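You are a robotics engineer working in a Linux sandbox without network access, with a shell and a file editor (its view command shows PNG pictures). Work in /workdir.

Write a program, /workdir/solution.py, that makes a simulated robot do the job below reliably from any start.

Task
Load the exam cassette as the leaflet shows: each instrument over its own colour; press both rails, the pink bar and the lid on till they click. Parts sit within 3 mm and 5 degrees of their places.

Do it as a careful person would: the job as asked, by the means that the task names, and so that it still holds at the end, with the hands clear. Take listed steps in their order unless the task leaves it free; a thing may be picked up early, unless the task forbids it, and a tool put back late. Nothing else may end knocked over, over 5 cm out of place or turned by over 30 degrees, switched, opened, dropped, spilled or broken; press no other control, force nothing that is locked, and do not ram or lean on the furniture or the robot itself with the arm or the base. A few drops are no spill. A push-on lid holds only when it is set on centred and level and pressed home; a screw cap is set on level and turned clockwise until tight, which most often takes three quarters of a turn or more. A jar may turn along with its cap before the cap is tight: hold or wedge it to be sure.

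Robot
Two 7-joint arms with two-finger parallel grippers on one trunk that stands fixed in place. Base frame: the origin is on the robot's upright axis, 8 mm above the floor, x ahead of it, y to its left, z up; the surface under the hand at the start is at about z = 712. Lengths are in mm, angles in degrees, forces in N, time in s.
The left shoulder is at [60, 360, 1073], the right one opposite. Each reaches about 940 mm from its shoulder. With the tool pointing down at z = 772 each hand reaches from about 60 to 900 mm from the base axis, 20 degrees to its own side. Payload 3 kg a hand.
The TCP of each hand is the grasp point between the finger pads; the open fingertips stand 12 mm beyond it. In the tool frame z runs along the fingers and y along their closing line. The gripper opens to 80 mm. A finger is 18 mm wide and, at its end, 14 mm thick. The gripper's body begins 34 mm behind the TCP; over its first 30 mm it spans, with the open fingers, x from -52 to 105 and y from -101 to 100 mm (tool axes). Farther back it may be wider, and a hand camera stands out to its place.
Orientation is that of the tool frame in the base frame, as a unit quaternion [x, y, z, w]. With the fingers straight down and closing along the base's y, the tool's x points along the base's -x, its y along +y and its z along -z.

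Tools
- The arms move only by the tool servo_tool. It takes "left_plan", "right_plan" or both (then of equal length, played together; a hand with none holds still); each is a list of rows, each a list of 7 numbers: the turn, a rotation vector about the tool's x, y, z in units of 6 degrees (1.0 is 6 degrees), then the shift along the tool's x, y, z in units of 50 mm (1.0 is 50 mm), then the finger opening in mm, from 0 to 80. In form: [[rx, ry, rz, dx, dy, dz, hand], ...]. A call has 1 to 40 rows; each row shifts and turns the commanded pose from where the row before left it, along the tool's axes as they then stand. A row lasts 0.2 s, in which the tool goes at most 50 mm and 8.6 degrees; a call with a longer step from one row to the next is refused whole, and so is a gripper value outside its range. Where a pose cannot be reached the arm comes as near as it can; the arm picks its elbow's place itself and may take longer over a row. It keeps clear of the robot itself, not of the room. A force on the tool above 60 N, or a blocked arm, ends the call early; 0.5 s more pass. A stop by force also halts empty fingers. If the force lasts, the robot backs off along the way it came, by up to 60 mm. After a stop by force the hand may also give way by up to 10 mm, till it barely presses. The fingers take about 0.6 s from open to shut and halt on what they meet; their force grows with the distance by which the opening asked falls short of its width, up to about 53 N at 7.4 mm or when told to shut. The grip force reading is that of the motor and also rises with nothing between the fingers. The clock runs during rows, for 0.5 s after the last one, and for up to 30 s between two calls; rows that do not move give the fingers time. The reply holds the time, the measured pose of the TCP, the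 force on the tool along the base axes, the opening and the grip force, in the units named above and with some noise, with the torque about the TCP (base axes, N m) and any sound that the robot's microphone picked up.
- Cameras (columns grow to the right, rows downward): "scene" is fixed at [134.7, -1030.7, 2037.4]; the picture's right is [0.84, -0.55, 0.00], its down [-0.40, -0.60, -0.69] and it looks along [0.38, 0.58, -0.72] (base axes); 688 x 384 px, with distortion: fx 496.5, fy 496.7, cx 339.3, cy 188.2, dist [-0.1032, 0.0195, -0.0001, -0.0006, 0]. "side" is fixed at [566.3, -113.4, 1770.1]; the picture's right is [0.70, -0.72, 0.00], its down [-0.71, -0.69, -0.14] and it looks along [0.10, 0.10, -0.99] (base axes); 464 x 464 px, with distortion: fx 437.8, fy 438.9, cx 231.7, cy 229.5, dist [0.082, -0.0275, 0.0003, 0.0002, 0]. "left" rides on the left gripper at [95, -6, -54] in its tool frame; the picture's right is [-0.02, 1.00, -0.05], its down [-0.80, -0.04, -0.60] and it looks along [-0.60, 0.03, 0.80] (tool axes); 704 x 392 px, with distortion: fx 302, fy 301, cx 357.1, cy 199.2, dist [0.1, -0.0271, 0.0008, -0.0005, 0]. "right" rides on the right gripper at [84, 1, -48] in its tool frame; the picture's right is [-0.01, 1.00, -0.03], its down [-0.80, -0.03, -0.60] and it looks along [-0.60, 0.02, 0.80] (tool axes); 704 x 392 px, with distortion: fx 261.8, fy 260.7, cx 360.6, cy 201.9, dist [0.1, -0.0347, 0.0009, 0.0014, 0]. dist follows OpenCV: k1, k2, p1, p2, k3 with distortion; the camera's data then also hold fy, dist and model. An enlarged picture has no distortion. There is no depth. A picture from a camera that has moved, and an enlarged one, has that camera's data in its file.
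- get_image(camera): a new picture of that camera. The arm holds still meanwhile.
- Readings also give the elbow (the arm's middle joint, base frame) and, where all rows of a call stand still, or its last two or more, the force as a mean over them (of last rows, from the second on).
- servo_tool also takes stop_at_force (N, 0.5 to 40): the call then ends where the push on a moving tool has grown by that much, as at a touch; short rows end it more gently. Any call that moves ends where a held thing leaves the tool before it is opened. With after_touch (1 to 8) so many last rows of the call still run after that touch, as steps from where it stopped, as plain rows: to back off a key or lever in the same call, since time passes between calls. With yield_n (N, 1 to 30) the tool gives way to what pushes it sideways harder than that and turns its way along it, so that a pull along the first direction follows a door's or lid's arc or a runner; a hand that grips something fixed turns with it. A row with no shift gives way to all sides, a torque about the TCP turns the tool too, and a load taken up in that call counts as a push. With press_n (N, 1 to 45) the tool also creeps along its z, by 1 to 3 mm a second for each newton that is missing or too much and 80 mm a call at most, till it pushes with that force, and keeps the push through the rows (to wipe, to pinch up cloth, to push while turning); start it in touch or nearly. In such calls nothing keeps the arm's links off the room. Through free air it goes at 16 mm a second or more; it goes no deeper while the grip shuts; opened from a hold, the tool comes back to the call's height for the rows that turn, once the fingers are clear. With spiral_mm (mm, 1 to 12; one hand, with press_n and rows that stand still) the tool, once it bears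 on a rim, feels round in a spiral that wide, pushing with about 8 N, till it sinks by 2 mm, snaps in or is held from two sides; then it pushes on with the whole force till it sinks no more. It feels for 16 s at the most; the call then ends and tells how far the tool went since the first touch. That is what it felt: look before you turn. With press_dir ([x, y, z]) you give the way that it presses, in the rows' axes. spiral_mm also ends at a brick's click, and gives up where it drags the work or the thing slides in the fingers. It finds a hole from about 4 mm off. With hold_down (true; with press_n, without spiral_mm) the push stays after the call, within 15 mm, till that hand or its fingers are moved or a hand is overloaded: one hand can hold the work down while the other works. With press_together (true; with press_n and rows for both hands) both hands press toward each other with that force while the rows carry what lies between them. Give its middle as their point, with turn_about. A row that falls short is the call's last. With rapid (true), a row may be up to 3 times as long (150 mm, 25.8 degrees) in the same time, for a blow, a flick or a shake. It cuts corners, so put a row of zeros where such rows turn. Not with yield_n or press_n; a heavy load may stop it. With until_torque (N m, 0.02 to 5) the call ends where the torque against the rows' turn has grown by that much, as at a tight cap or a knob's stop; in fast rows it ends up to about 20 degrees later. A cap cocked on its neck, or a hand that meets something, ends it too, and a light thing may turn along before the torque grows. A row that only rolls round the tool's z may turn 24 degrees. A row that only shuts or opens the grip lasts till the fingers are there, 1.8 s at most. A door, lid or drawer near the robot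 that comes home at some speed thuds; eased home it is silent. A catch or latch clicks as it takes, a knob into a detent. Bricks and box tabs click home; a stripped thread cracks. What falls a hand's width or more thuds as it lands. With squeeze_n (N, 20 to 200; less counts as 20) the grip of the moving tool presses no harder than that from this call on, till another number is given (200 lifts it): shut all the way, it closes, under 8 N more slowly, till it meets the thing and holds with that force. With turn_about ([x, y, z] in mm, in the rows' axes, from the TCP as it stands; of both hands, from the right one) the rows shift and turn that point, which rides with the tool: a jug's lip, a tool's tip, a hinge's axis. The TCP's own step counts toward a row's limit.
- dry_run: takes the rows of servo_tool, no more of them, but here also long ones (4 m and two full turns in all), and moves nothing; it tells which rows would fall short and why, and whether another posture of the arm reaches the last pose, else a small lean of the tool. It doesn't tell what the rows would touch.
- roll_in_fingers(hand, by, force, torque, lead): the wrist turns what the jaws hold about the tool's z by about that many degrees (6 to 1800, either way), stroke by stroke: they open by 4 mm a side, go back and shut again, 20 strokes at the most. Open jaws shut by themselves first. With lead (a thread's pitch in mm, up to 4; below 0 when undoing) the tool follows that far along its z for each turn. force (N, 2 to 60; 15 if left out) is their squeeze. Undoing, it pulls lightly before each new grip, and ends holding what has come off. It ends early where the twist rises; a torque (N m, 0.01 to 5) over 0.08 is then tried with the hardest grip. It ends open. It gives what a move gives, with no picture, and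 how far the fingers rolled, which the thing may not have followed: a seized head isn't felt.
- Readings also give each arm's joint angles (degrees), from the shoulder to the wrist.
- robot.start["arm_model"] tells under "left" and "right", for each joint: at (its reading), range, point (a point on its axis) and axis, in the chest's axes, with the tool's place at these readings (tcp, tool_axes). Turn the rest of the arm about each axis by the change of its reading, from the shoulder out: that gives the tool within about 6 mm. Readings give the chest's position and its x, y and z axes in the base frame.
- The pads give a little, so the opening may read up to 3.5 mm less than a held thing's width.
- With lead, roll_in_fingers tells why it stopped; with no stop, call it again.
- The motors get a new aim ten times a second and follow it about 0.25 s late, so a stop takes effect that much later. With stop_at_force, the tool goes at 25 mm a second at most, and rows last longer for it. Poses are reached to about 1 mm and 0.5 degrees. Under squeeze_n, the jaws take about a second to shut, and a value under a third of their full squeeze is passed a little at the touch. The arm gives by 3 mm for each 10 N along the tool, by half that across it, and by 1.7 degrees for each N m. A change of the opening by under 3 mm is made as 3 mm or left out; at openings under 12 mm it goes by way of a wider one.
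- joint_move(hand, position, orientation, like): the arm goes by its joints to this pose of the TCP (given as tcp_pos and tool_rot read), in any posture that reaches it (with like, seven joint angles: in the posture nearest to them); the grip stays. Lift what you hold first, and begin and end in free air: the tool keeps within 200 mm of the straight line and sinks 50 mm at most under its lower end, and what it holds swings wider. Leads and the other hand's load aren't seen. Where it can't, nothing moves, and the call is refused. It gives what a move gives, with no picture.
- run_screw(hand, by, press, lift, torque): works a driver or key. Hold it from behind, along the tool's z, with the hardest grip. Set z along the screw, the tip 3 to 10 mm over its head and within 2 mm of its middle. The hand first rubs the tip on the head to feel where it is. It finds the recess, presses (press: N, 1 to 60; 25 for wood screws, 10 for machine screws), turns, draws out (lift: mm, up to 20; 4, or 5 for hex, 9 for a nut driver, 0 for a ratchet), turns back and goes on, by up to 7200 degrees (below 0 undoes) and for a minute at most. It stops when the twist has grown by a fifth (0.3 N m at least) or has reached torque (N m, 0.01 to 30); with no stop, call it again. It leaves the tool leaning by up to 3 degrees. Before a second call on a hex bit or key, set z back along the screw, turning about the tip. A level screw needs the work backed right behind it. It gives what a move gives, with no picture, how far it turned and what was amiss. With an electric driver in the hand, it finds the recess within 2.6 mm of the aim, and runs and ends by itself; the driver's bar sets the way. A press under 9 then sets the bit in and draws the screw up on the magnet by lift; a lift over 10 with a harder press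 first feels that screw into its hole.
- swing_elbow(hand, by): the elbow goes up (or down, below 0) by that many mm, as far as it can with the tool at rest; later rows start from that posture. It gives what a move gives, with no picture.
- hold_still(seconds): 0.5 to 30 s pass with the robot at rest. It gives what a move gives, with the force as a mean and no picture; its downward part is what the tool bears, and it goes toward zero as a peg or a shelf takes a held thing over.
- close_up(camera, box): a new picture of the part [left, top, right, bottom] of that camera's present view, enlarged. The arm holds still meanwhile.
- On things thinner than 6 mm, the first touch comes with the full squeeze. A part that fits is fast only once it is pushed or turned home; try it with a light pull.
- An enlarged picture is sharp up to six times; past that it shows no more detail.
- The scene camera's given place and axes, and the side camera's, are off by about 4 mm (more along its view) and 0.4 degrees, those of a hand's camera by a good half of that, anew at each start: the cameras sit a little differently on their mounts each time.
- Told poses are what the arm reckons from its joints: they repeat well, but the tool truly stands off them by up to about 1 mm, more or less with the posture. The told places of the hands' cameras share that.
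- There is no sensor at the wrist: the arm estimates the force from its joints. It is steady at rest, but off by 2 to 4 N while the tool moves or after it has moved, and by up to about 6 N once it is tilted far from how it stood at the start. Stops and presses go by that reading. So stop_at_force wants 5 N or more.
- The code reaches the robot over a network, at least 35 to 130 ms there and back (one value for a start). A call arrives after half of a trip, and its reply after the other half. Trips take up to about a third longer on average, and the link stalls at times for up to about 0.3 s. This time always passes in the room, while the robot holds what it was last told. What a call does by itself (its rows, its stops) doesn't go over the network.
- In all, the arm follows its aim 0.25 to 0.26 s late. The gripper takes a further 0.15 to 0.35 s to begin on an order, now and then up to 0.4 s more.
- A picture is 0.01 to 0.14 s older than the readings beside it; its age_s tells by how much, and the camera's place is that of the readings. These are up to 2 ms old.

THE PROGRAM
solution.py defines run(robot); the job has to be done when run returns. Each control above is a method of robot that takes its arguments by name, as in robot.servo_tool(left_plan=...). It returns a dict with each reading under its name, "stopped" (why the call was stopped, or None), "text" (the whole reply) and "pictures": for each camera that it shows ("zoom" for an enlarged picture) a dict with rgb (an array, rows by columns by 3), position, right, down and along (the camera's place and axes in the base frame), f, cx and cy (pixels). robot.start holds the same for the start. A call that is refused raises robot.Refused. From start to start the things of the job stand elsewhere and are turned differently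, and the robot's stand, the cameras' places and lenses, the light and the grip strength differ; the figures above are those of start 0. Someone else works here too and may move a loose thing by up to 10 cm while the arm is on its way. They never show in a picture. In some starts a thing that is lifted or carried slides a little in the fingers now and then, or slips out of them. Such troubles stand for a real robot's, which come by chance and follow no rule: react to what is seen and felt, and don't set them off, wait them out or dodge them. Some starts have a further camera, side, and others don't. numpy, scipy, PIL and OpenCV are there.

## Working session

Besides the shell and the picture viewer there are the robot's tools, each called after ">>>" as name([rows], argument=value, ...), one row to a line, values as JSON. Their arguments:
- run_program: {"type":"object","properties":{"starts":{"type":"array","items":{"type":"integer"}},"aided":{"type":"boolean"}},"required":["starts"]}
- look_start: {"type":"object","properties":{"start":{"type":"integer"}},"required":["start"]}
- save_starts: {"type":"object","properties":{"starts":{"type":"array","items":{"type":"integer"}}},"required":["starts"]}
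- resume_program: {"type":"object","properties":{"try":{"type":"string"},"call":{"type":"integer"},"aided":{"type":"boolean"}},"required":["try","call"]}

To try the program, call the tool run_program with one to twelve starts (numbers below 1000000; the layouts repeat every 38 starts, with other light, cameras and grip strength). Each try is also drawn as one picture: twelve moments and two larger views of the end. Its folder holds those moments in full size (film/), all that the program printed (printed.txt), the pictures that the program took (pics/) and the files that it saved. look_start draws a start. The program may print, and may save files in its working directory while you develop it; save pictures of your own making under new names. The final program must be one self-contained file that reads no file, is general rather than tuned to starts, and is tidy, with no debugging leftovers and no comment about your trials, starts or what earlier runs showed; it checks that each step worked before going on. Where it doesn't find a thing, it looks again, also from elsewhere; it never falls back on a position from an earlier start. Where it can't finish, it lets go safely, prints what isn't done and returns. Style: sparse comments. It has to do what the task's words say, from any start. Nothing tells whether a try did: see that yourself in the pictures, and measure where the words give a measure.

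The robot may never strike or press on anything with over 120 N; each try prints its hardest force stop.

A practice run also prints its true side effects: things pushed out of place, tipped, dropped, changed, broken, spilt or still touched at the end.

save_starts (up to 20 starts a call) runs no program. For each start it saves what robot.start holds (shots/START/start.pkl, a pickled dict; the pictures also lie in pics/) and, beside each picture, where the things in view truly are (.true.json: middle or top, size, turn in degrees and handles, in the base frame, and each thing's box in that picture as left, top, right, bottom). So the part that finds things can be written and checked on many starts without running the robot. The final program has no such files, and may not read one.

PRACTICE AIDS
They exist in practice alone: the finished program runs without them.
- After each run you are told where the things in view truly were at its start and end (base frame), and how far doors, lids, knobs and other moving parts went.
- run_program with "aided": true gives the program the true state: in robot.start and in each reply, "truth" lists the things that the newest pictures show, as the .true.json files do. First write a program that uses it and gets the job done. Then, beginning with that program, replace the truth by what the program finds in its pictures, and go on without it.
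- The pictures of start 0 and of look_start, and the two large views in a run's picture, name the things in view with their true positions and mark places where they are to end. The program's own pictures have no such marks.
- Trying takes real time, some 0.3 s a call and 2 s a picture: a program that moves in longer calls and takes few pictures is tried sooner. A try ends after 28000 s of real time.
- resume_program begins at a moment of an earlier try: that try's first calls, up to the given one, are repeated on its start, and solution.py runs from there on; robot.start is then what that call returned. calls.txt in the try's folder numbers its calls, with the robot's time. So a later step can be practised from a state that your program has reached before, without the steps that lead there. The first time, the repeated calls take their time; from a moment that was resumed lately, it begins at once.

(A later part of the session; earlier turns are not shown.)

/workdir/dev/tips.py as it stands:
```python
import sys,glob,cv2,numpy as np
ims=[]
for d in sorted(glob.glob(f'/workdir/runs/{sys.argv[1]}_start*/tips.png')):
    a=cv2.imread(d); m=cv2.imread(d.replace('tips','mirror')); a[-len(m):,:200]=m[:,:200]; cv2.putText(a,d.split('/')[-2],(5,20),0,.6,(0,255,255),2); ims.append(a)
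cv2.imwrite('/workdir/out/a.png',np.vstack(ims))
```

```bash
cd /workdir; head -c 29000 src/g_job.py
```

```text
# ---------------------------------------------------------------- knowing where things are

FREE, PLANAR, IN_HAND = (9, 9, 9, 15, 8, 8), (9, 9, 0.01, 0.01, 0.01, 5), (6, 0.5, 3, 1, 6, 0.7)


class Bench:
    """The two arms, and what their cameras have shown of the kit."""

    def __init__(self, robot):
        self.arms = [Arm(robot, "right"), Arm(robot, "left")]
        self.busy, self.cassette, self.home, self.parts = None, None, None, []
        self.floor = 800

    def other(self, arm):
        return self.arms[arm is self.arms[0]]

    def go(self, arm, pose):
        if self.busy is not arm:
            self.other(arm).park(self.floor)
            self.busy = arm
        if arm.wound_up and not arm.load:
            arm.park(self.floor)
        arm.travel(pose, self.floor)

    def look(self, targets, distance, yaws):
        """One view of each target, all taken by the arm and from the side that suit best."""
        options = []
        for arm, yaw in itertools.product(self.arms, yaws):
            strains, poses = zip(*[arm.view_pose(target, distance, yaw, self.floor) for target in targets])
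            change = abs(arm.twist(arm.pose)[1] - arm.twist(poses[0])[1]) / 200 + (arm is not self.busy)
            options.append((max(strains) + change + norm(targets[0] - arm.shoulder) / 150, arm, poses))
        strain, arm, poses = min(options, key=first)
        views = []
        for pose in poses if strain < np.inf else ():
            arm.opening = 80
            self.go(arm, pose)
            views.append(arm.shoot())
        return views

    def loose(self, but=None):
        return [part for part in self.parts if part.pose is not None and part.seat is None and part is not but]

    def covers(self, but=None):
        return [(self.cassette.blocks, self.cassette.pose)] + [
            (part.blocks, self.cassette.pose * part.seat) for part in self.cassette.contents if part is not but]

    def obstacles(self, but=None):
        combs = grid((-48, -37, 37, 48), range(-16, 17, 4), [6]) * self.cassette.scale
        racks = [part.origin(combs) for part in self.parts if not part.clicks and part.origin is not None]
        return np.vstack([self.cassette.rim(), self.cassette.filling(), *racks, *[part.pose(part.hull) for part in self.loose(but)]])

    def calibrate(self, arm, rough):
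        """Measures the cassette from four sides, together with how the arm's camera really sits."""
        views, seen = [], []
        strip = rough.pose(grid((-115, 115), (-65, 65), (-10, 20)))
        for yaw, distance, lean in ((-60, 190, 0), (0, 260, 22), (60, 190, 0), (0, 170, 0)):
            yaw += heading(arm.outward(rough.pose.p) if yaw else rough.pose.y)
            self.go(arm, arm.view_pose(rough.pose.p, distance, yaw, self.floor, lean)[1])
            views.append(arm.shoot(strip))
            seen.append(spot_strip(views[-1], rough.pose.p, 180))
        sightings = [(view, found) for view, found in zip(views, seen) if found]
        if len(sightings) < 2:
            return None
        middle, _ = crossing([view for view, _ in sightings], [found.pose(Z * FLOOR) for _, found in sightings])
        view, found = sightings[-1]
        start = Pose(middle - Z * FLOOR, found.pose.R)
        size = found.scale * norm(middle - view.pose.p) / norm(found.pose(Z * FLOOR) - view.pose.p)
        fingers = arm.shoot(arm.pose(grid((-12, 12), (-62, 62), (-12, 16))))
        fingers.tool = None

        def unpack(x):
            arm.camera.fix[:] = x[5:]
            return start.nudged([*x[:3], 0, 0, x[3]]), size * (1 + x[4] / 100)

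        def misses(x):
            pose, scale = unpack(x)
            return np.concatenate([all_misses(matches, pose, scale / cassette.scale), all_misses([pads] * 3, arm.pose)])

        x = np.zeros(11)
        for window in (7, 5, 5, 3, 2, 1, 0.7):
            cassette = Cassette(*unpack(x), found.order)
            matches = match_all(cassette, cassette.pose, views, window)
            pads = Match(fingers, finger_pads(arm.gap), arm.pose, window)
            x = solve(misses, x, vec(10, 10, 15, 3, 4, 2.5, 2.5, 4, 0.25, 0.25, 0.25), window * 0.6)
        cassette = Cassette(*unpack(x), found.order)
        if agreement(matches, cassette.pose) > 0.75:
            return cassette
        arm.camera.fix[:] = 0
        return None

    def find_cassette(self):
        waiting = list(self.arms)
        for x, y in ((620, -130), (620, 130), (560, -330), (560, 330), (480, -60), (620, -130), (620, 130)):
            scout = self.arms[y > 0]
            self.go(scout, Pose((x, y, 1020), aim(0)))
            found = spot_strip(scout.shoot(), vec(x + 150, y, 725), 400)
            while found and waiting:
                self.floor = found.pose.p[2] + 70
                found = self.calibrate(waiting[0], found)
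                if found:
                    waiting.pop(0)
                    self.adopt(found)
            if not waiting:
                return
        raise Stuck("the cassette is not to be seen")

    def adopt(self, cassette):
        known = self.cassette
        if known and norm(known.pose.p - cassette.pose.p) < 4:
            pose = level((known.pose.p + cassette.pose.p) / 2, heading(known.pose.x + cassette.pose.x))
            cassette = Cassette(pose, (known.scale + cassette.scale) / 2, cassette.order)
            self.home = None
        self.cassette, self.home = cassette, self.home or cassette.pose
        self.floor = self.home.p[2] + RIM + 12

    def sweep(self, turned=0):
        """Views of the whole board."""
        stations = [(-260, -10), (-260, -150), (0, -150), (0, 0), (260, -150), (260, 20)]
        return [view for x, y in stations for view in self.look([self.home((x, y, 0))], 280, [heading(self.home.y) + turned])]

    def sightings(self, part, views):
        """The likeliest places of the part in the views, the best first."""
        height = self.home.p[2] + (part.stand if part.clicks else 12)
        found = []
        for view in views:
            eye, ray = view.pose.p, view.pose.z
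            for score, pose in spot(view, part, eye + ray * (height - eye[2]) / ray[2], 280):
                place = self.home.local(pose.p)
                printed = (abs(self.cassette.pose.local(pose.p)[:2]) < (100, 70)).all()
                on_lid = any(isinstance(lid, Lid) and norm(lid.pose.p - pose.p) < 130 for lid in self.loose(part))
                if abs(place[0]) < 520 and -300 < place[1] < 170:
                    found.append((0.6 * printed + 0.4 * on_lid - score * (-unit(pose.p - eye)[2]) ** 0.5, pose))
        places = []
        for _, pose in sorted(found, key=first):
            if all((abs(other.local(pose.p)) > np.maximum(0.6 * part.half, 18)).any() for other in places):
                places.append(pose)
        return places

    def track_cassette(self, views, covers=(), poses=None):
        pose, share = fit(self.cassette, poses or [self.cassette.pose], views, PLANAR, covers)
        if share > 0.55:
            self.cassette.pose = pose
        return share > 0.55

    def check_cassette(self):
        cassette = self.cassette
        for distance, turned in ((210, 0), (330, 0), (330, 45), (330, -45)):
            for view in self.look([cassette.pose.p], distance, [heading(self.home.y) + turned]):
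                if self.track_cassette([view]):
                    return
                rail = Rail(cassette.scale)
                streaks = spot(view, rail, cassette.pose.p + Z * (12 if cassette.contents else FLOOR), 260)
                poses = [level((*(pose * seat.inv()).p[:2], cassette.pose.p[2]), heading(pose.x * (pose.x @ cassette.pose.x)))
                         for _, pose in streaks for seat in rail.seats]
                strip = spot_strip(view, cassette.pose.p, 260)
                if self.track_cassette([view], poses=[strip.pose] + poses if strip else poses):
                    return
        raise Stuck("the cassette is not to be seen")

    def inspect(self, part, guess, again=True):
        """Measures the part from two sides, if it lies near guess."""
        sides = [guess.p + flat(axes(guess.x, Z)[:, 1]) * part.distance * s for s in (-0.28, 0.28)]
        views = self.look(sides, part.distance, (heading(guess.x), heading(-guess.x)))
        if not views:
            return False
        if norm(guess.p - self.cassette.pose.p) < 110:
            self.track_cassette(views, [(part.blocks, guess)])
            pose = isinstance(part, Instrument) and part.bedded(views, self.cassette.pose * part.seats[0])
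            if pose:
                self.note(part, pose)
                return True
        taken = [self.cassette.pose(other.seat.p) for other in self.cassette.contents]
        starts = itertools.chain([guess], guesses(part, views, guess.p, part.half.max() + 110))
        starts = (pose for pose in starts if all(norm(pose.p - place) > 10 for place in taken))
        pose, share = fit(part, itertools.islice(starts, 30), views, FREE, self.covers())
        if share < 0.6 or not self.could_lie(pose):
            return False
        self.note(part, pose)
        if again and (norm(pose.p - guess.p) > 35 or abs(pose.x @ guess.x) < 0.9):
            return self.inspect(part, part.pose, False)
        for other in self.loose(part):
            if norm(other.pose.p - pose.p) < part.half[0] + 15:
                beside, share = fit(other, [other.pose], views, FREE, [*self.covers(), (part.blocks, pose)])
                if share > 0.7 and norm(beside.p - other.pose.p) < 8:
                    self.note(other, beside)
        return True

    def could_lie(self, pose):
        """Tells a part from the print on the cassette's floor."""
        place = self.cassette.pose.local(pose.p)
        return (FLOOR + 3 if (abs(place[:2]) < (100, 80)).all() else -9) < place[2] < 70

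    def note(self, part, pose):
        for twin in self.loose(part):
            if twin.name == part.name and norm(twin.pose.p - pose.p) < 16:
                twin.pose = None if part.pose is None or norm(part.pose.p - pose.p) < 16 else part.pose
        part.pose = part.settled(pose)
        if part.origin is not None and norm(pose.p - part.origin.p) < 8:
            part.origin = Pose(pose.p, axes(flat(part.pose.x), Z))

    def locate(self, part):
        if part.pose is not None and self.inspect(part, part.pose):
            return
        for turned in (0, 50, -50):
            if any(self.inspect(part, guess) for guess in self.sightings(part, self.sweep(turned))[:4]):
                return
        raise Stuck(f"the {part.name} is not to be seen")

    def check_hold(self, arm, views, give=IN_HAND):
        """Measures how the load sits in the fingers."""
        starts = (arm.pose.nudged([x, 0, z, 0, pitch, 0]) * arm.hold for z, pitch, x in arm.load.slides)
        shape = arm.load if arm.load.clicks else Ends(arm.load)
        pose, share = fit(shape, starts, views, give, enough=0.75, windows=(4, 2.5, 1.5, 0.8))
        if share < (0.5 if arm.load.clicks else 0.25):
            return False
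        before, arm.hold = arm.hold, arm.pose.inv() * pose
        return arm.load.clicks or norm(arm.load.spine(before) - arm.load.spine(arm.hold)).max() < 3


# ---------------------------------------------------------------- the job

class Job(Bench):
    PULL = 130

    def survey(self):
        self.find_cassette()
        scale, order = self.cassette.scale, list(self.cassette.order)
        self.work = self.home * Pose(-Y * self.PULL * scale)
        instruments = [Instrument(scale, colour, SLOTS[order.index(i)]) for i, colour in enumerate(COLOURS)]
        instruments[0].turns = (Pose(),)
        self.parts = [Rail(scale), Rail(scale), *instruments, Bar(scale), Lid(scale)]
        views = self.sweep()
        for part in self.parts[::-1]:
            twins = sum(other.name == part.name for other in self.loose())
            for pose in self.sightings(part, views)[twins:twins + 1]:
                part.pose = part.origin = pose if part.clicks or pose.x @ self.home.y > 0 else pose * HALF_TURN

    def free_seats(self, part):
        taken = [other.seat.p for other in self.cassette.contents]
        return [seat * way for seat in part.seats for way in part.turns if all(norm(seat.p - p) > 1 for p in taken)]

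    def plan(self, part, pose, onward, holds=None):
        """The best (cost, arm, tool pose, width) to take the part at pose; onward rates what follows."""
        obstacles = self.obstacles(part)
        obstacles = obstacles[np.argsort(norm(obstacles - pose.p))[:3000]]
        best = (np.inf, None, None, None)
        for cost, tool, width in part.grasps(pose, holds):
            if cost >= best[0]:
                break
            if tool(HAND_CORNERS)[:, 2].min() < self.home.p[2] + 5:
                continue
            cost += 4 * max(0, -clearance(tool, obstacles, width + 5))
            for arm in self.arms:
                total = cost + arm.strain(tool) + 0.4 * (arm is not self.busy)
                if total < best[0]:
                    total += onward(arm, tool.inv() * pose)
                    best = min(best, (total, arm, tool, width), key=first)
        return best

    def best_goal(self, arm, hold, goals):
        """The (cost, index) of the goal that suits this hold best."""
        rim = self.cassette.rim()
        costs = []
        for rank, goal in enumerate(goals):
            tool = goal * hold.inv()
            strain = arm.strain(tool)
            costs.append(strain + 0.1 * rank if strain < np.inf and clearance(tool, rim) > 3 else np.inf)
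        return min(zip(costs, itertools.count()), default=(np.inf, None))

    def toward(self, goals):
        return lambda arm, hold: self.best_goal(arm, hold, goals)[0]

    def spots(self, part):
        """Free places on the board from which one arm can take the part to its seat."""
        scale = self.cassette.scale
        places = [self.home * Pose((x * side * scale, y * scale, part.stand))
                  for y in (-165, -125) for x in (235, 280) for side in (-1, 1)]
        room = abs(part.hull).max(0)[:2] + (5, 24)
        if isinstance(part, (Instrument, Lid)):
            places = [other.origin for other in self.parts if type(other) is type(part) and other.origin is not None]
            room[1] -= 14
        places.sort(key=lambda pose: norm(pose.p - part.pose.p))
        others = np.vstack([other.pose(other.hull) for other in self.loose(part)] + [self.work(self.cassette.hull)])
        onward = self.toward([self.work * seat + Z * part.drop for seat in self.free_seats(part)])
        rated = [(round(self.plan(part, pose, onward)[0] / 2, 0), pose) for pose in places
                 if not (abs(pose.local(others)[:, :2]) < room).all(1).any()]
        return [pose * way for cost, pose in sorted(rated, key=first) if cost < np.inf for way in Part.turns]

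    def pick(self, part, plan):
        cost, arm, tool, width = plan
        if cost == np.inf:
            raise Stuck(f"the {part.name} is out of reach")
        grip = part.pose.inv() * tool
        room = clearance(tool, self.obstacles(part), width + 5)
        arm.opening = width + np.clip(5 + room, 5, part.play)
        self.go(arm, tool + Z * 40)
        pose, share = fit(part, [part.pose], [arm.shoot()], PLANAR, self.covers(), windows=(3, 1.5, 0.8))
        if share < 0.45:
            raise Mishap(f"the {part.name} is no longer where it was")
        tool = pose * grip
        arm.move(tool + axes(tool.y, Z)[:, 2] * 20)
        short = arm.feel(tool)
        if short > 7:
            raise Mishap(f"something is in the way of the {part.name}")
        if arm.stopped:
            arm.move(arm.pose + Z * 0.7)
        elif abs(short) > 0.6:
            arm.move(tool)
        opening = arm.opening
        arm.fingers(0, part.squeeze)
        if not -2.5 < arm.gap - width < 4:
            arm.fingers(opening)
            raise Mishap(f"the fingers missed the {part.name}")
        hold = arm.pose.inv() * pose
        hold = hold.turned(swing(hold.x, unit(hold.x * vec(1, 0, 1))))
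        arm.load, arm.hold, arm.clicked = part, hold + -Y * hold.p[1], False
        return arm

    def let_go(self, arm, play):
        part = arm.load
        part.pose = arm.pose * arm.hold
        arm.fingers(arm.gap + play)
        self.withdraw(arm)

    def withdraw(self, arm):
        arm.move(arm.raised(arm.pose, self.floor), 12)

    def put_down(self, arm, goals):
        cost, index = self.best_goal(arm, arm.hold, goals)
        goal = goals[index] if cost < np.inf else arm.load.pose
        self.go(arm, goal * arm.hold.inv() + Z * 25)
        self.check_hold(arm, [arm.shoot()])
        arm.move(goal * arm.hold.inv() + Z * 14)
        arm.feel(goal * arm.hold.inv() + Z * -6, 2)
        self.let_go(arm, arm.load.play)

    def set_aside(self, part):
        spots = self.spots(part)
        self.put_down(self.pick(part, self.plan(part, part.pose, self.toward(spots))), spots)

    def passing(self, giver, hold):
        """Poses of both tools at which the other hand takes the load by its other two faces."""
        near = self.home(-Y * 150)
        middle = vec(near[0] - near[1] * self.home.x[0] / self.home.x[1], 0, self.floor + 62)
        down = unit(-Y * giver.sign - Z)
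        top = unit(-Y * giver.sign + Z)
        R = axes(np.cross(top if hold.z[1] > -0.5 else -top, down), down)
        tool = Pose(middle - R @ hold.p, R)
        return tool, self.taking(tool * hold, tool.x, top)

    def taking(self, pose, away, top):
        face = max((pose.z, -pose.z, pose.y, -pose.y), key=lambda normal: normal @ top)
        over = Pose(pose.p, axes(-pose.x * (pose.x @ away), face))
        return over * Pose((48 * self.cassette.scale, 0, TIP - 3.5), FACING_DOWN)

    def turn_up(self, part):
        """Gives a part that lies on the wrong face a quarter turn, by passing it from hand to hand."""
        def onward(arm, hold):
            giving, taking = self.passing(arm, hold)
            return arm.strain(giving) + self.other(arm).strain(taking)

        giver = self.pick(part, self.plan(part, part.pose, onward, (72, 94)))
        taker = self.other(giver)
        self.withdraw(giver)
        self.check_hold(giver, [giver.shoot()], (6, 0.5, 3, 15, 6, 0.7))
        giving, taking = self.passing(giver, giver.hold)
        self.go(giver, giving)
        self.busy, taker.opening = None, 40
        taker.travel(taking * Pose((60, 0, -110)), self.floor)
        taker.move(taking * Pose(-Z * 50), 25)
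        self.check_hold(giver, [giver.shoot(), taker.shoot()], (6, 3, 3, 15, 6, 2))
        taking = self.taking(giver.pose * giver.hold, giver.pose.x, -taking.z)
        taker.move(taking * Pose(-Z * 25))
        if taker.feel(taking) < 3:
            taker.fingers(0)
        if not 8 < taker.gap < 2 * part.half[1:].max() + 2:
            taker.fingers(40)
            taker.move(taking * Pose((60, 0, -110)), 25)
            raise Mishap(f"the other hand missed the {part.name}")
        taker.load, taker.hold = part, taker.pose.inv() * giver.pose * giver.hold
        giver.fingers(45)
        giver.move(giver.pose * Pose(-Z * 35))
        giver.move(giver.pose * Pose((60, 0, -90)), 25)
        self.put_down(taker, self.spots(part))

    def hover(self, arm, seat, height):
        self.go(arm, self.cassette.pose * seat * arm.hold.inv() + Z * height)
        return self.measure(arm, seat)

    def measure(self, arm, seat, points=None):
        """Measures the load and its seat, and gives the tool pose that joins them."""
        view = arm.shoot(points)
        if not self.check_hold(arm, [view]):
            raise Mishap(f"the {arm.load.name} sits badly in the fingers")
        if not isinstance(arm.load, Lid) and not self.track_cassette([view], [(arm.load.blocks, arm.pose * arm.hold)]):
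            raise Mishap("the cassette is no longer where it was")
        return self.cassette.pose * seat * arm.hold.inv()

    def lay_in(self, arm, seat):
        """Lowers an instrument over its notches as far as there is room for the fingers."""
        part = arm.load
        tool = self.hover(arm, seat, 40)
        filling = self.cassette.filling()
        height = next((h for h in range(30, 0, -1) if clearance(tool + Z * (h - 1), filling, arm.gap + 4) < 0.8), 1)
        off_the_wall = -self.cassette.pose.x * seat.p[0] / 40 * (arm.gap < 9)
        arm.move(arm.pose + off_the_wall)
        arm.feel(tool + Z * height + off_the_wall)
        height = (arm.pose.p - tool.p)[2] + (1.5 if arm.stopped else 0)
        tool = self.measure(arm, seat, (self.cassette.pose * seat)(grid((-55, 55), (-45, 45), (0, height))))
        arm.settle(tool + Z * height, 0.15)
        self.let_go(arm, 4)
        part.pose = self.cassette.pose * seat

    def press_in(self, arm, seat):
        part = arm.load
        entry = max(RIM * part.scale - seat.p[2] + part.stand, 0) + 4
        for aside in (0, 0, 1, -1):
            tool = self.hover(arm, seat, entry + 8) + self.cassette.pose.x * aside
            arm.settle(tool + Z * entry)
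            if entry > 25 and arm.feel(tool + Z * 11) < 2:
                arm.settle(tool + Z * 11)
            if arm.stopped or arm.feel(tool + Z * -3, 2) > 7:
                continue
            for force in (12, 20, 30, 38, 45, 45):
                if not arm.clicked:
                    arm.press(force)
            arm.press(2)
            if arm.clicked:
                part.clicked = True
                arm.move(arm.pose + Z * 0.8)
                self.let_go(arm, 10)
                return
        raise Mishap(f"the {part.name} does not go home")

    def is_seated(self, part):
        pose = self.cassette.pose.inv() * part.pose
        for seat in self.free_seats(part):
            if norm(pose.p - seat.p) < 2.5 and pose.x @ seat.x > 0.9975 and part.clicked == part.clicks:
                part.seat = seat
                self.cassette.contents.append(part)
        return part.seat is not None

    def install(self, part):
        self.locate(part)
        if self.is_seated(part):
            return True
        if part.pose.z[2] < 0.7:
            self.turn_up(part)
            return False
        if isinstance(part, Lid):
            self.check_cassette()
        seats = self.free_seats(part)
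        goals = [self.cassette.pose * seat + Z * part.drop for seat in seats]
        plan = self.plan(part, part.pose, self.toward(goals))
        if plan[0] == np.inf:
            self.set_aside(part)
            return False
        arm = self.pick(part, plan)
        seat = seats[self.best_goal(arm, plan[2].inv() * part.pose, goals)[1]]
        (self.press_in if part.clicks else self.lay_in)(arm, seat)
        if isinstance(part, Lid):
            self.floor += 25
        return False

    def review(self):
        """Looks the loaded instruments over, and takes those that have left their notches off the list."""
        cassette = self.cassette
        for x in vec(-48, 48) * cassette.scale:
            views = self.look([cassette.pose((x + s, 0, 17)) for s in (-25, 25)], 180, [heading(cassette.pose.y)])
            if not self.track_cassette(views):
                raise Mishap("the cassette is no longer where it was")
            for part in [part for part in cassette.contents if not part.clicks and part.seat.p[0] * x > 0]:
                if not part.bedded(views, cassette.pose * part.seat):
                    part.pose, part.seat = cassette.pose * part.seat, None
                    cassette.contents.remove(part)
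        return True

    def fetch_cassette(self):
        """Draws the cassette to the front of the board, where the fingers can come straight down into it."""
        self.check_cassette()
        cassette = self.cassette
        if norm(cassette.pose.p - self.work.p) < 10 and cassette.pose.x @ self.work.x > 0.997:
            return True
        way = [cassette.pose + (self.work.p - cassette.pose.p) * t for t in (0.25, 0.5, 0.75)] + [self.work]
        for part in self.loose():
            points = part.pose(part.hull)
            inside = (abs(cassette.pose.local(part.pose.p)[:2]) < vec(107, 93) * cassette.scale).all()
            if not inside and any((abs(pose.local(points)[:, :2] + (0, 10)) < vec(114, 108) * cassette.scale).all(1).any()
                                  for pose in way):
                self.locate(part)
                (self.turn_up if part.pose.z[2] < 0.7 else self.set_aside)(part)
                return False
        grips = [Pose(vec(0, -91.6, RIM - 3) * cassette.scale, way.R @ FACING_DOWN) for way in Part.turns]
        strain, arm, grip = min([(arm.strain(cassette.pose * grip) + arm.strain(self.work * grip) + (arm is not self.busy),
                                  arm, grip) for arm in self.arms for grip in grips], key=first)
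        if strain == np.inf:
            raise Stuck("the cassette is out of reach")
        arm.opening = 16
        self.go(arm, cassette.pose * grip + Z * 30)
        if self.track_cassette([arm.shoot()]) and arm.feel(cassette.pose * grip) < 4:
            arm.fingers(0)
            if 1 < arm.gap < 6:
                arm.follow(arm.path(arm.pose, self.work * cassette.pose.inv() * arm.pose, 5), stop_at_force=20)
                cassette.pose = level((*(arm.pose * grip.inv()).p[:2], cassette.pose.p[2]), heading(self.work.x))
            arm.fingers(16)
        self.withdraw(arm)
        return False

    def return_cassette(self):
        """Pushes the closed cassette back to where it stood."""
        lid, cassette = self.parts[-1], self.cassette
        distance = -self.home.local(cassette.pose.p)[1]
        if distance < 10:
            return True
        tool = Pose(cassette.pose((0, -96.5 * cassette.scale - 17, 28)), aim(heading(self.home.y)))
        end = tool + self.home.y * (distance + 8)
        arm = min(self.arms, key=lambda arm: arm.strain(end) + (arm is not self.busy))
        arm.opening = 80
        self.go(arm, tool + Z * 35)
        if arm.feel(tool) < 3:
            arm.follow(arm.path(arm.pose, end, 5), stop_at_force=20)
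            arm.move(arm.pose + self.home.y * -12)
            lid.pose = lid.pose + self.home.y * distance
        self.withdraw(arm)
        self.locate(lid)
        cassette.pose = lid.pose * lid.seat.inv()
        return False

    def free_hands(self):
        for arm in self.arms:
            with contextlib.suppress(Mishap):
                if arm.load:
                    part = arm.load
                    self.put_down(arm, [part.pose] if part.pose.z[2] < 0.7 or not isinstance(part, (Rail, Bar)) else self.spots(part))
            if arm.load:
                with contextlib.suppress(Mishap):
                    arm.feel(arm.pose + Z * (self.home.p[2] - arm.pose.p[2]))
                    self.let_go(arm, 10)
            self.withdraw(arm)

    def until_done(self, step, *arguments):
        for _ in range(10):
            try:
                if step(*arguments):
                    return
            except Mishap as mishap:
                print(f"Trying again: {mishap}.")
                self.free_hands()
                if step == self.install and not self.parts[-1].clicked:
                    self.until_done(self.fetch_cassette)
        raise Stuck("a step kept failing")

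    def do(self):
        self.survey()
        self.until_done(self.fetch_cassette)
        for part in self.parts[:-2]:
            self.until_done(self.install, part)
        self.until_done(self.review)
        for part in self.parts:
            if part.seat is None:
                self.until_done(self.install, part)
        self.until_done(self.return_cassette)


def run(robot):
    job = Job(robot)
    try:
        job.do()
        print("The cassette is loaded and closed.")
    except (Stuck, Mishap, robot.Refused) as reason:
        missing = [part.name for part in job.parts if part.seat is None] if job.parts else ["everything"]
        print(f"Stopped: {reason}. Not done: {', '.join(missing) or 'putting the cassette back'}.")
        job.free_hands()
    for arm in job.arms:
        with contextlib.suppress(Mishap, robot.Refused):
            arm.travel(arm.rest, job.floor)
```

```bash
cd /workdir; tail -c +29001 src/g_job.py
```

```text
(no output)
```

>>> run_program(starts=[49,41,45,20,34,3], aided=true)

```text
start 49: the program ran to its end; ended at 683 s after 409 calls; force stops 0; side effects: none; picture: runs/020_start49/film.png
truly, at the start (base frame, mm): mouth mirror middle [777.0, 207.0, 741.0], turned -92.0 degrees; sickle explorer middle [770.0, 300.0, 741.0], turned -92.0 degrees; pocket gauge middle [764.0, 146.0, 741.0], turned -92.0 degrees; gum curette middle [771.0, 331.0, 741.0], turned -92.0 degrees; spoon excavator middle [768.0, 269.0, 741.0], turned -92.0 degrees; amalgam packer middle [765.0, 176.0, 741.0], turned -92.0 degrees; liner applicator middle [772.0, 362.0, 741.0], turned -92.0 degrees; composite paddle middle [767.0, 238.0, 741.0], turned -92.0 degrees; notched rail middle [615.0, -249.0, 737.0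], turned 88.0 degrees; notched rail middle [660.0, -250.0, 737.0], turned -92.0 degrees; hold-down bar middle [551.0, 34.0, 726.0], turned -91.0 degrees; slotted cassette lid middle [793.0, -255.0, 741.0], turned -92.0 degrees; exam cassette middle [773.0, -1.0, 746.0], turned -92.0 degrees; cassette set-up board middle [750.0, 0.0, 733.0], turned -92.0 degrees
truly, at the end (base frame, mm): mouth mirror middle [663.0, 81.0, 744.0], turned -2.0 degrees; sickle explorer middle [654.0, 58.0, 744.0], turned -91.0 degrees; pocket gauge middle [653.0, 36.0, 744.0], turned -91.0 degrees; gum curette middle [651.0, 13.0, 744.0], turned -91.0 degrees; spoon excavator middle [651.0, -9.0, 744.0], turned -91.0 degrees; amalgam packer middle [651.0, -32.0, 744.0], turned -91.0 degrees; liner applicator middle [650.0, -54.0, 744.0], turned -92.0 degrees; composite paddle middle [648.0, -77.0, 744.0], turned -92.0 degrees; notched rail middle [691.0, 1.0, 741.0], turned 89.0 degrees; notched rail middle [611.0, 3.0, 741.0], turned -91.0 degrees; hold-down bar middle [626.0, 225.0, 733.0], turned -92.0 degrees; slotted cassette lid middle [793.0, -254.0, 741.0], turned -92.0 degrees
[140] Trying again: something is in the way of the red instrument.
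[323] Trying again: something is in the way of the white instrument.
[335] Trying again: something is in the way of the white instrument.
[347] Trying again: something is in the way of the white instrument.
[359] Trying again: something is in the way of the white instrument.
[390] Trying again: the white instrument is no longer where it was.
[405] Stopped: experiment over. Not done: pink bar, lid.

start 41: the program ran to its end; ended at 781 s after 439 calls; force stops 0; side effects: none; picture: runs/020_start41/film.png
truly, at the start (base frame, mm): mouth mirror middle [807.0, 66.0, 735.0], turned -91.0 degrees; sickle explorer middle [799.0, 160.0, 735.0], turned -91.0 degrees; pocket gauge middle [795.0, 3.0, 735.0], turned -91.0 degrees; gum curette middle [800.0, 192.0, 735.0], turned -91.0 degrees; spoon excavator middle [798.0, 129.0, 735.0], turned -91.0 degrees; amalgam packer middle [796.0, 34.0, 735.0], turned -91.0 degrees; liner applicator middle [800.0, 223.0, 735.0], turned -91.0 degrees; composite paddle middle [797.0, 97.0, 735.0], turned -91.0 degrees; notched rail middle [629.0, -487.0, 728.0], turned 90.0 degrees; notched rail middle [692.0, -401.0, 731.0], turned -91.0 degrees; hold-down bar middle [646.0, -151.0, 727.0], turned -91.0 degrees; slotted cassette lid middle [827.0, -405.0, 735.0], turned -91.0 degrees; cassette set-up board middle [781.0, -146.0, 727.0], turned -91.0 degrees; exam cassette middle [805.0, -147.0, 740.0], turned -91.0 degrees
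truly, at the end (base frame, mm): mouth mirror middle [692.0, -65.0, 739.0], turned -92.0 degrees; sickle explorer middle [681.0, -88.0, 739.0], turned -92.0 degrees; pocket gauge middle [680.0, -110.0, 739.0], turned -92.0 degrees; gum curette middle [680.0, -134.0, 739.0], turned -92.0 degrees; spoon excavator middle [680.0, -156.0, 739.0], turned -92.0 degrees; amalgam packer middle [678.0, -179.0, 739.0], turned -92.0 degrees; liner applicator middle [676.0, -202.0, 739.0], turned -92.0 degrees; composite paddle middle [677.0, -225.0, 739.0], turned -92.0 degrees; notched rail middle [638.0, -144.0, 735.0], turned 88.0 degrees; notched rail middle [719.0, -146.0, 735.0], turned -92.0 degrees; hold-down bar middle [655.0, 81.0, 727.0], turned -91.0 degrees; slotted cassette lid middle [827.0, -405.0, 735.0], turned -91.0 degrees; exam cassette middle [679.0, -145.0, 740.0], turned -92.0 degrees
[348] Trying again: something is in the way of the white instrument.
[364] Trying again: something is in the way of the white instrument.
[380] Trying again: something is in the way of the white instrument.
[396] Trying again: something is in the way of the white instrument.
[435] Stopped: experiment over. Not done: pink bar, lid.

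start 45: the program ran to its end; ended at 549 s after 350 calls; force stops 0; side effects: none; picture: runs/020_start45/film.png
truly, at the start (base frame, mm): mouth mirror middle [791.0, 315.0, 732.0], turned -88.0 degrees; sickle explorer middle [776.0, 444.0, 732.0], turned 92.0 degrees; pocket gauge middle [782.0, 250.0, 732.0], turned -88.0 degrees; gum curette middle [777.0, 412.0, 732.0], turned -88.0 degrees; spoon excavator middle [778.0, 379.0, 732.0], turned -88.0 degrees; amalgam packer middle [781.0, 282.0, 732.0], turned -88.0 degrees; liner applicator middle [775.0, 476.0, 732.0], turned -88.0 degrees; composite paddle middle [779.0, 347.0, 732.0], turned -88.0 degrees; notched rail middle [653.0, -174.0, 728.0], turned 92.0 degrees; notched rail middle [700.0, -172.0, 728.0], turned -88.0 degrees; hold-down bar middle [658.0, 80.0, 724.0], turned 86.0 degrees; slotted cassette lid middle [840.0, -168.0, 733.0], turned -88.0 degrees; cassette set-up board middle [777.0, 96.0, 724.0], turned -88.0 degrees; exam cassette middle [802.0, 96.0, 738.0], turned -88.0 degrees
truly, at the end (base frame, mm): mouth mirror middle [683.0, 177.0, 736.0], turned -88.0 degrees; sickle explorer middle [674.0, 153.0, 736.0], turned 92.0 degrees; pocket gauge middle [675.0, 130.0, 736.0], turned -89.0 degrees; gum curette middle [675.0, 106.0, 736.0], turned -89.0 degrees; spoon excavator middle [676.0, 82.0, 736.0], turned -89.0 degrees; amalgam packer middle [675.0, 59.0, 736.0], turned -88.0 degrees; liner applicator middle [676.0, 36.0, 736.0], turned -88.0 degrees; composite paddle middle [679.0, 12.0, 736.0], turned -89.0 degrees; notched rail middle [716.0, 95.0, 732.0], turned 92.0 degrees; notched rail middle [632.0, 93.0, 732.0], turned -88.0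 degrees; hold-down bar middle [632.0, 322.0, 724.0], turned 92.0 degrees; slotted cassette lid middle [840.0, -168.0, 733.0], turned -88.0 degrees
[136] Trying again: the fingers missed the red instrument.
[346] Stopped: experiment over. Not done: pink bar, lid.

start 20: the program ran to its end; ended at 734 s after 383 calls; force stops 0; side effects: none; picture: runs/020_start20/film.png
truly, at the start (base frame, mm): mouth mirror middle [795.0, -71.0, 735.0], turned -94.0 degrees; sickle explorer middle [792.0, 21.0, 735.0], turned -94.0 degrees; pocket gauge middle [780.0, -131.0, 735.0], turned -94.0 degrees; gum curette middle [796.0, 82.0, 735.0], turned 86.0 degrees; spoon excavator middle [789.0, -10.0, 735.0], turned -94.0 degrees; amalgam packer middle [782.0, -101.0, 735.0], turned -94.0 degrees; liner applicator middle [794.0, 51.0, 735.0], turned 86.0 degrees; composite paddle middle [787.0, -40.0, 735.0], turned -94.0 degrees; notched rail middle [602.0, -518.0, 731.0], turned -94.0 degrees; notched rail middle [661.0, -517.0, 731.0], turned -94.0 degrees; hold-down bar middle [578.0, -171.0, 720.0], turned -86.0 degrees; slotted cassette lid middle [792.0, -527.0, 735.0], turned -94.0 degrees; cassette set-up board middle [760.0, -275.0, 728.0], turned -94.0 degrees; exam cassette middle [783.0, -276.0, 740.0], turned -94.0 degrees
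truly, at the end (base frame, mm): mouth mirror middle [679.0, -191.0, 739.0], turned -94.0 degrees; sickle explorer middle [670.0, -213.0, 739.0], turned -94.0 degrees; pocket gauge middle [666.0, -234.0, 739.0], turned -94.0 degrees; gum curette middle [797.0, 82.0, 735.0], turned 85.0 degrees; spoon excavator middle [790.0, -9.0, 735.0], turned -94.0 degrees; amalgam packer middle [783.0, -101.0, 735.0], turned -94.0 degrees; liner applicator middle [794.0, 51.0, 735.0], turned 86.0 degrees; composite paddle middle [788.0, -40.0, 735.0], turned -94.0 degrees; notched rail middle [703.0, -271.0, 735.0], turned -94.0 degrees; notched rail middle [624.0, -265.0, 735.0], turned -94.0 degrees; hold-down bar middle [648.0, -47.0, 728.0], turned -94.0 degrees; slotted cassette lid middle [792.0, -527.0, 735.0], turned -94.0 degrees; exam cassette middle [664.0, -268.0, 740.0], turned -94.0 degrees; cassette set-up board middle [761.0, -275.0, 728.0], turned -94.0 degrees
[216] Trying again: something is in the way of the green instrument.
[232] Trying again: something is in the way of the green instrument.
[251] Trying again: the fingers missed the green instrument.
[270] Trying again: the fingers missed the green instrument.
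[289] Trying again: the fingers missed the green instrument.
[308] Trying again: the fingers missed the green instrument.
[324] Trying again: something is in the way of the green instrument.
[340] Trying again: something is in the way of the green instrument.
[359] Trying again: the fingers missed the green instrument.
[375] Trying again: something is in the way of the green instrument.
[379] Stopped: a step kept failing. Not done: green instrument, blue instrument, purple instrument, black instrument, white instrument, pink bar, lid.

start 34: the program ran to its end; ended at 763 s after 423 calls; force stops 0; side effects: none; picture: runs/020_start34/film.png
truly, at the start (base frame, mm): mouth mirror middle [806.0, 117.0, 742.0], turned -81.0 degrees; sickle explorer middle [781.0, 209.0, 742.0], turned -81.0 degrees; pocket gauge middle [805.0, 52.0, 742.0], turned -81.0 degrees; gum curette middle [771.0, 271.0, 742.0], turned 99.0 degrees; spoon excavator middle [785.0, 177.0, 742.0], turned -81.0 degrees; amalgam packer middle [800.0, 84.0, 742.0], turned -81.0 degrees; liner applicator middle [776.0, 240.0, 742.0], turned 99.0 degrees; composite paddle middle [790.0, 146.0, 742.0], turned -81.0 degrees; notched rail middle [732.0, -374.0, 738.0], turned 99.0 degrees; notched rail middle [778.0, -367.0, 738.0], turned -81.0 degrees; hold-down bar middle [664.0, -64.0, 735.0], turned 96.0 degrees; slotted cassette lid middle [912.0, -345.0, 743.0], turned -81.0 degrees; cassette set-up board middle [819.0, -98.0, 735.0], turned -81.0 degrees; exam cassette middle [843.0, -94.0, 748.0], turned -81.0 degrees
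truly, at the end (base frame, mm): mouth mirror middle [711.0, -34.0, 746.0], turned -81.0 degrees; sickle explorer middle [705.0, -59.0, 746.0], turned -81.0 degrees; pocket gauge middle [709.0, -81.0, 746.0], turned -81.0 degrees; gum curette middle [713.0, -104.0, 746.0], turned 99.0 degrees; spoon excavator middle [717.0, -127.0, 746.0], turned -81.0 degrees; amalgam packer middle [718.0, -150.0, 746.0], turned -81.0 degrees; liner applicator middle [722.0, -172.0, 746.0], turned 99.0 degrees; composite paddle middle [727.0, -195.0, 746.0], turned -81.0 degrees; notched rail middle [673.0, -122.0, 742.0], turned 99.0 degrees; notched rail middle [754.0, -109.0, 742.0], turned -81.0 degrees; hold-down bar middle [651.0, 105.0, 735.0], turned 99.0 degrees; slotted cassette lid middle [913.0, -345.0, 743.0], turned -81.0 degrees
[218] Trying again: the green instrument sits badly in the fingers.
[295] Trying again: something is in the way of the purple instrument.
[419] Stopped: experiment over. Not done: pink bar, lid.

start 3: the program ran to its end; ended at 675 s after 386 calls; force stops 0; side effects: none; picture: runs/020_start3/film.png
truly, at the start (base frame, mm): mouth mirror middle [807.0, 65.0, 735.0], turned -92.0 degrees; sickle explorer middle [799.0, 160.0, 735.0], turned -92.0 degrees; pocket gauge middle [795.0, 3.0, 735.0], turned -92.0 degrees; gum curette middle [800.0, 191.0, 735.0], turned -92.0 degrees; spoon excavator middle [798.0, 128.0, 735.0], turned -92.0 degrees; amalgam packer middle [796.0, 34.0, 735.0], turned -92.0 degrees; liner applicator middle [801.0, 223.0, 735.0], turned -92.0 degrees; composite paddle middle [797.0, 97.0, 735.0], turned -92.0 degrees; notched rail middle [629.0, -487.0, 728.0], turned 90.0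 degrees; notched rail middle [692.0, -401.0, 731.0], turned -92.0 degrees; hold-down bar middle [646.0, -151.0, 727.0], turned -91.0 degrees; slotted cassette lid middle [827.0, -405.0, 735.0], turned -92.0 degrees
truly, at the end (base frame, mm): mouth mirror middle [686.0, -63.0, 739.0], turned -92.0 degrees; sickle explorer middle [674.0, -86.0, 739.0], turned -92.0 degrees; pocket gauge middle [674.0, -108.0, 739.0], turned -91.0 degrees; gum curette middle [673.0, -131.0, 739.0], turned -91.0 degrees; spoon excavator middle [672.0, -154.0, 739.0], turned -91.0 degrees; amalgam packer middle [673.0, -177.0, 739.0], turned -91.0 degrees; liner applicator middle [670.0, -200.0, 739.0], turned -91.0 degrees; composite paddle middle [670.0, -223.0, 739.0], turned -92.0 degrees; notched rail middle [632.0, -141.0, 735.0], turned 88.0 degrees; notched rail middle [713.0, -143.0, 735.0], turned -92.0 degrees; hold-down bar middle [655.0, 82.0, 727.0], turned -91.0 degrees; slotted cassette lid middle [827.0, -405.0, 735.0], turned -92.0 degrees; exam cassette middle [673.0, -142.0, 740.0], turned -92.0 degrees
[382] Stopped: experiment over. Not done: pink bar, lid.
```

```bash
cd /workdir; export OMP_NUM_THREADS=1; python3 dev/tips.py 020; grep -n -A14 "pick red" runs/020_start49/trace.txt | cut -c1-220 | head -60; echo; grep -A4 "pick green" runs/020_start20/trace.txt | cut -c1-220 | head -40
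```

```text
86:[136] pick red instrument [-208.3  -13.8   12.8] yaw 90 tilt 0 cost 2.1 left lean 14 yaw -182 at [51.9  0.  20.2]
87:[138]   fit pick red instrument [138] 1.00 x1 [1.2 0.1 0. ] [ 0.  0. -0.]
88-[140]   feel left pick 7.9 STOP [-0.6  0.3  7.9]
89-[140] ## Trying again: something is in the way of the red instrument.
90-[144]   fit track_cassette cassette [144] 0.86 x1 [ 0.6 -0.5  0. ] [-0.  0. -0.]
91-[144] fetch_cassette True [  -0.5 -122.2    0. ] yaw 0 tilt 0
92-[148]   fit inspect red instrument [146, 148] 1.00 x1 [ 0.1  0.1 -0.1] [ 1.1 -0.4 -0. ]
93-[148]   fit inspect purple instrument [146, 148] 1.00 x1 [ 0.1  0.  -0.3] [-0.7 -0.3  0.1]
94-[148]   fit inspect white instrument [146, 148] 0.96 x1 [-0.3  0.   0.3] [-0.3 -0.1  0.1]
95-[148] is_seated red instrument False [-128.9  108.8   -3.6] [-0.  -0.3 -0.2]
96:[148] pick red instrument [-208.3  -13.8   12.7] yaw 90 tilt 0 cost 2.1 left lean 14 yaw -182 at [51.9  0.  20.2]
97:[150]   fit pick red instrument [150] 1.00 x1 [0.6 0.1 0. ] [ 0.  0. -0.]
98-[152]   feel left pick 0.4  [-0.8 -0.1  0.4]
99-[153]   fingers left 0 5.4 [-0.3  0.4  0.5] [0. 0. 0.]
100-[155]   fit check_hold red instrument [155] 1.00 x1 [ 0.1 -0.   0.7] [-0.   0.7  0. ]
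101-[155]   fit track_cassette cassette [155] 0.82 x1 [0.2 0.6 0. ] [-0. -0.  0.]
102-[157]   feel left lay_in 0.5  [-0.2  0.2  0.5]
103-[158]   fit check_hold red instrument [158] 1.00 x1 [ 0.   0.  -0.1] [-0.  -0.1  0. ]
104-[158]   fit track_cassette cassette [158] 0.89 x1 [ 0.1 -0.   0. ] [-0. -0. -0.]
105-[159]   settle 1 0.00 0.08 -0.45 -0.04
106-[159] let_go red instrument [ -78.9 -121.9   28.1] yaw 90 tilt 0
107-[160]   fingers left 9.4 9.0 [0. 0. 0.] [0. 0. 0.]
108-[165]   fit track_cassette cassette [163, 165] 0.78 x1 [-0.6 -0.1  0. ] [-0.  -0.  -0.1]
109-[165]   fit bedded red instrument [163, 165] 1.00 x1 [ 0. -0.  0.] [ 0.   0.1 -0. ]
110-[165] is_seated red instrument True [0. 0. 0.] [ 0.   0.1 -0. ]
111-[169]   fit inspect orange instrument [167, 169] 0.99 x1 [0.2 1.4 1.4] [ 0.1  0.3 -2. ]

[210] pick green instrument [-358.4  -13.9   12.7] yaw 90 tilt 0 cost 4.6 right lean 21 yaw 176 at [49.8  0.  25.6]
[214]   fit pick green instrument [214] 1.00 x1 [1.3 0.2 0. ] [ 0.   0.  -0.1]
[216]   feel right pick 7.6 STOP [-1.1 -0.1  7.6]
[216] ## Trying again: something is in the way of the green instrument.
[220]   fit track_cassette cassette [220] 0.80 x1 [-0.2 -0.3 -0. ] [-0.  0. -0.]
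[220] fetch_cassette True [   0.  -120.4   -0. ] yaw -0 tilt 0
--
[226] pick green instrument [-358.4  -13.9   12.8] yaw 90 tilt 0 cost 4.6 right lean 21 yaw 176 at [49.8  0.  25.6]
[230]   fit pick green instrument [230] 1.00 x1 [0.9 0.  0. ] [-0.   0.  -0.1]
[232]   feel right pick 7.7 STOP [-0.   0.2  7.7]
[232] ## Trying again: something is in the way of the green instrument.
[236]   fit track_cassette cassette [236] 0.82 x1 [ 0.1  0.4 -0. ] [-0.  0.  0.]
[236] fetch_cassette True [   0.1 -120.    -0. ] yaw -0 tilt 0
--
[242] pick green instrument [-358.4  -14.2   13. ] yaw 90 tilt 0 cost 4.6 right lean 21 yaw 176 at [49.8 -0.  25.6]
[246]   fit pick green instrument [246] 1.00 x1 [1.5 0.2 0. ] [-0.   0.  -0.1]
[248]   feel right pick 6.5 STOP [-0.8 -0.2  6.5]
[250]   fingers right 0 3.4 [ 0.3 -0.  -0.1] [ 0.  -0.   0.5]
[251]   fingers right 12.8 12.5 [0. 0. 0.] [0. 0. 0.]
[251] ## Trying again: the fingers missed the green instrument.
--
[261] pick green instrument [-358.3  -14.    13. ] yaw 90 tilt 0 cost 4.6 right lean 21 yaw 175 at [49.8 -0.  25.6]
[265]   fit pick green instrument [265] 1.00 x1 [ 1.2  0.1 -0. ] [-0. -0. -0.]
[267]   feel right pick 6.9 STOP [-0.4  0.1  6.9]
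[269]   fingers right 0 3.4 [-0.1 -0.2 -0. ] [0. 0. 0.]
[270]   fingers right 12.7 13.3 [0. 0. 0.] [0. 0. 0.]
[270] ## Trying again: the fingers missed the green instrument.
--
[280] pick green instrument [-358.4  -14.4   13.3] yaw 90 tilt 0 cost 4.6 right lean 21 yaw 176 at [49.8  0.  25.6]
[284]   fit pick green instrument [284] 1.00 x1 [1.9 0.2 0. ] [-0.  -0.  -0.1]
[286]   feel right pick 5.8 STOP [-0.  -0.4  5.8]
[288]   fingers right 0 3.4 [-0.   0.5  0.4] [-0.1  0.  -0. ]
[289]   fingers right 12.7 12.5 [ 0.  -0.  -0.1] [0. 0. 0.]
[289] ## Trying again: the fingers missed the green instrument.
--
[299] pick green instrument [-358.6  -13.8   13.2] yaw 90 tilt 0 cost 4.6 right lean 21 yaw 175 at [49.8 -0.  25.6]
[303]   fit pick green instrument [303] 1.00 x1 [ 1.6 -0.   0. ] [-0.  -0.  -0.1]
[305]   feel right pick 6.8 STOP [-0.8 -0.7  6.8]
[307]   fingers right 0 3.4 [0.5 0.6 0.1] [-0.   0.   0.1]
[308]   fingers right 12.6 12.5 [-0.  -0.1  0.1] [0. 0. 0.]
```

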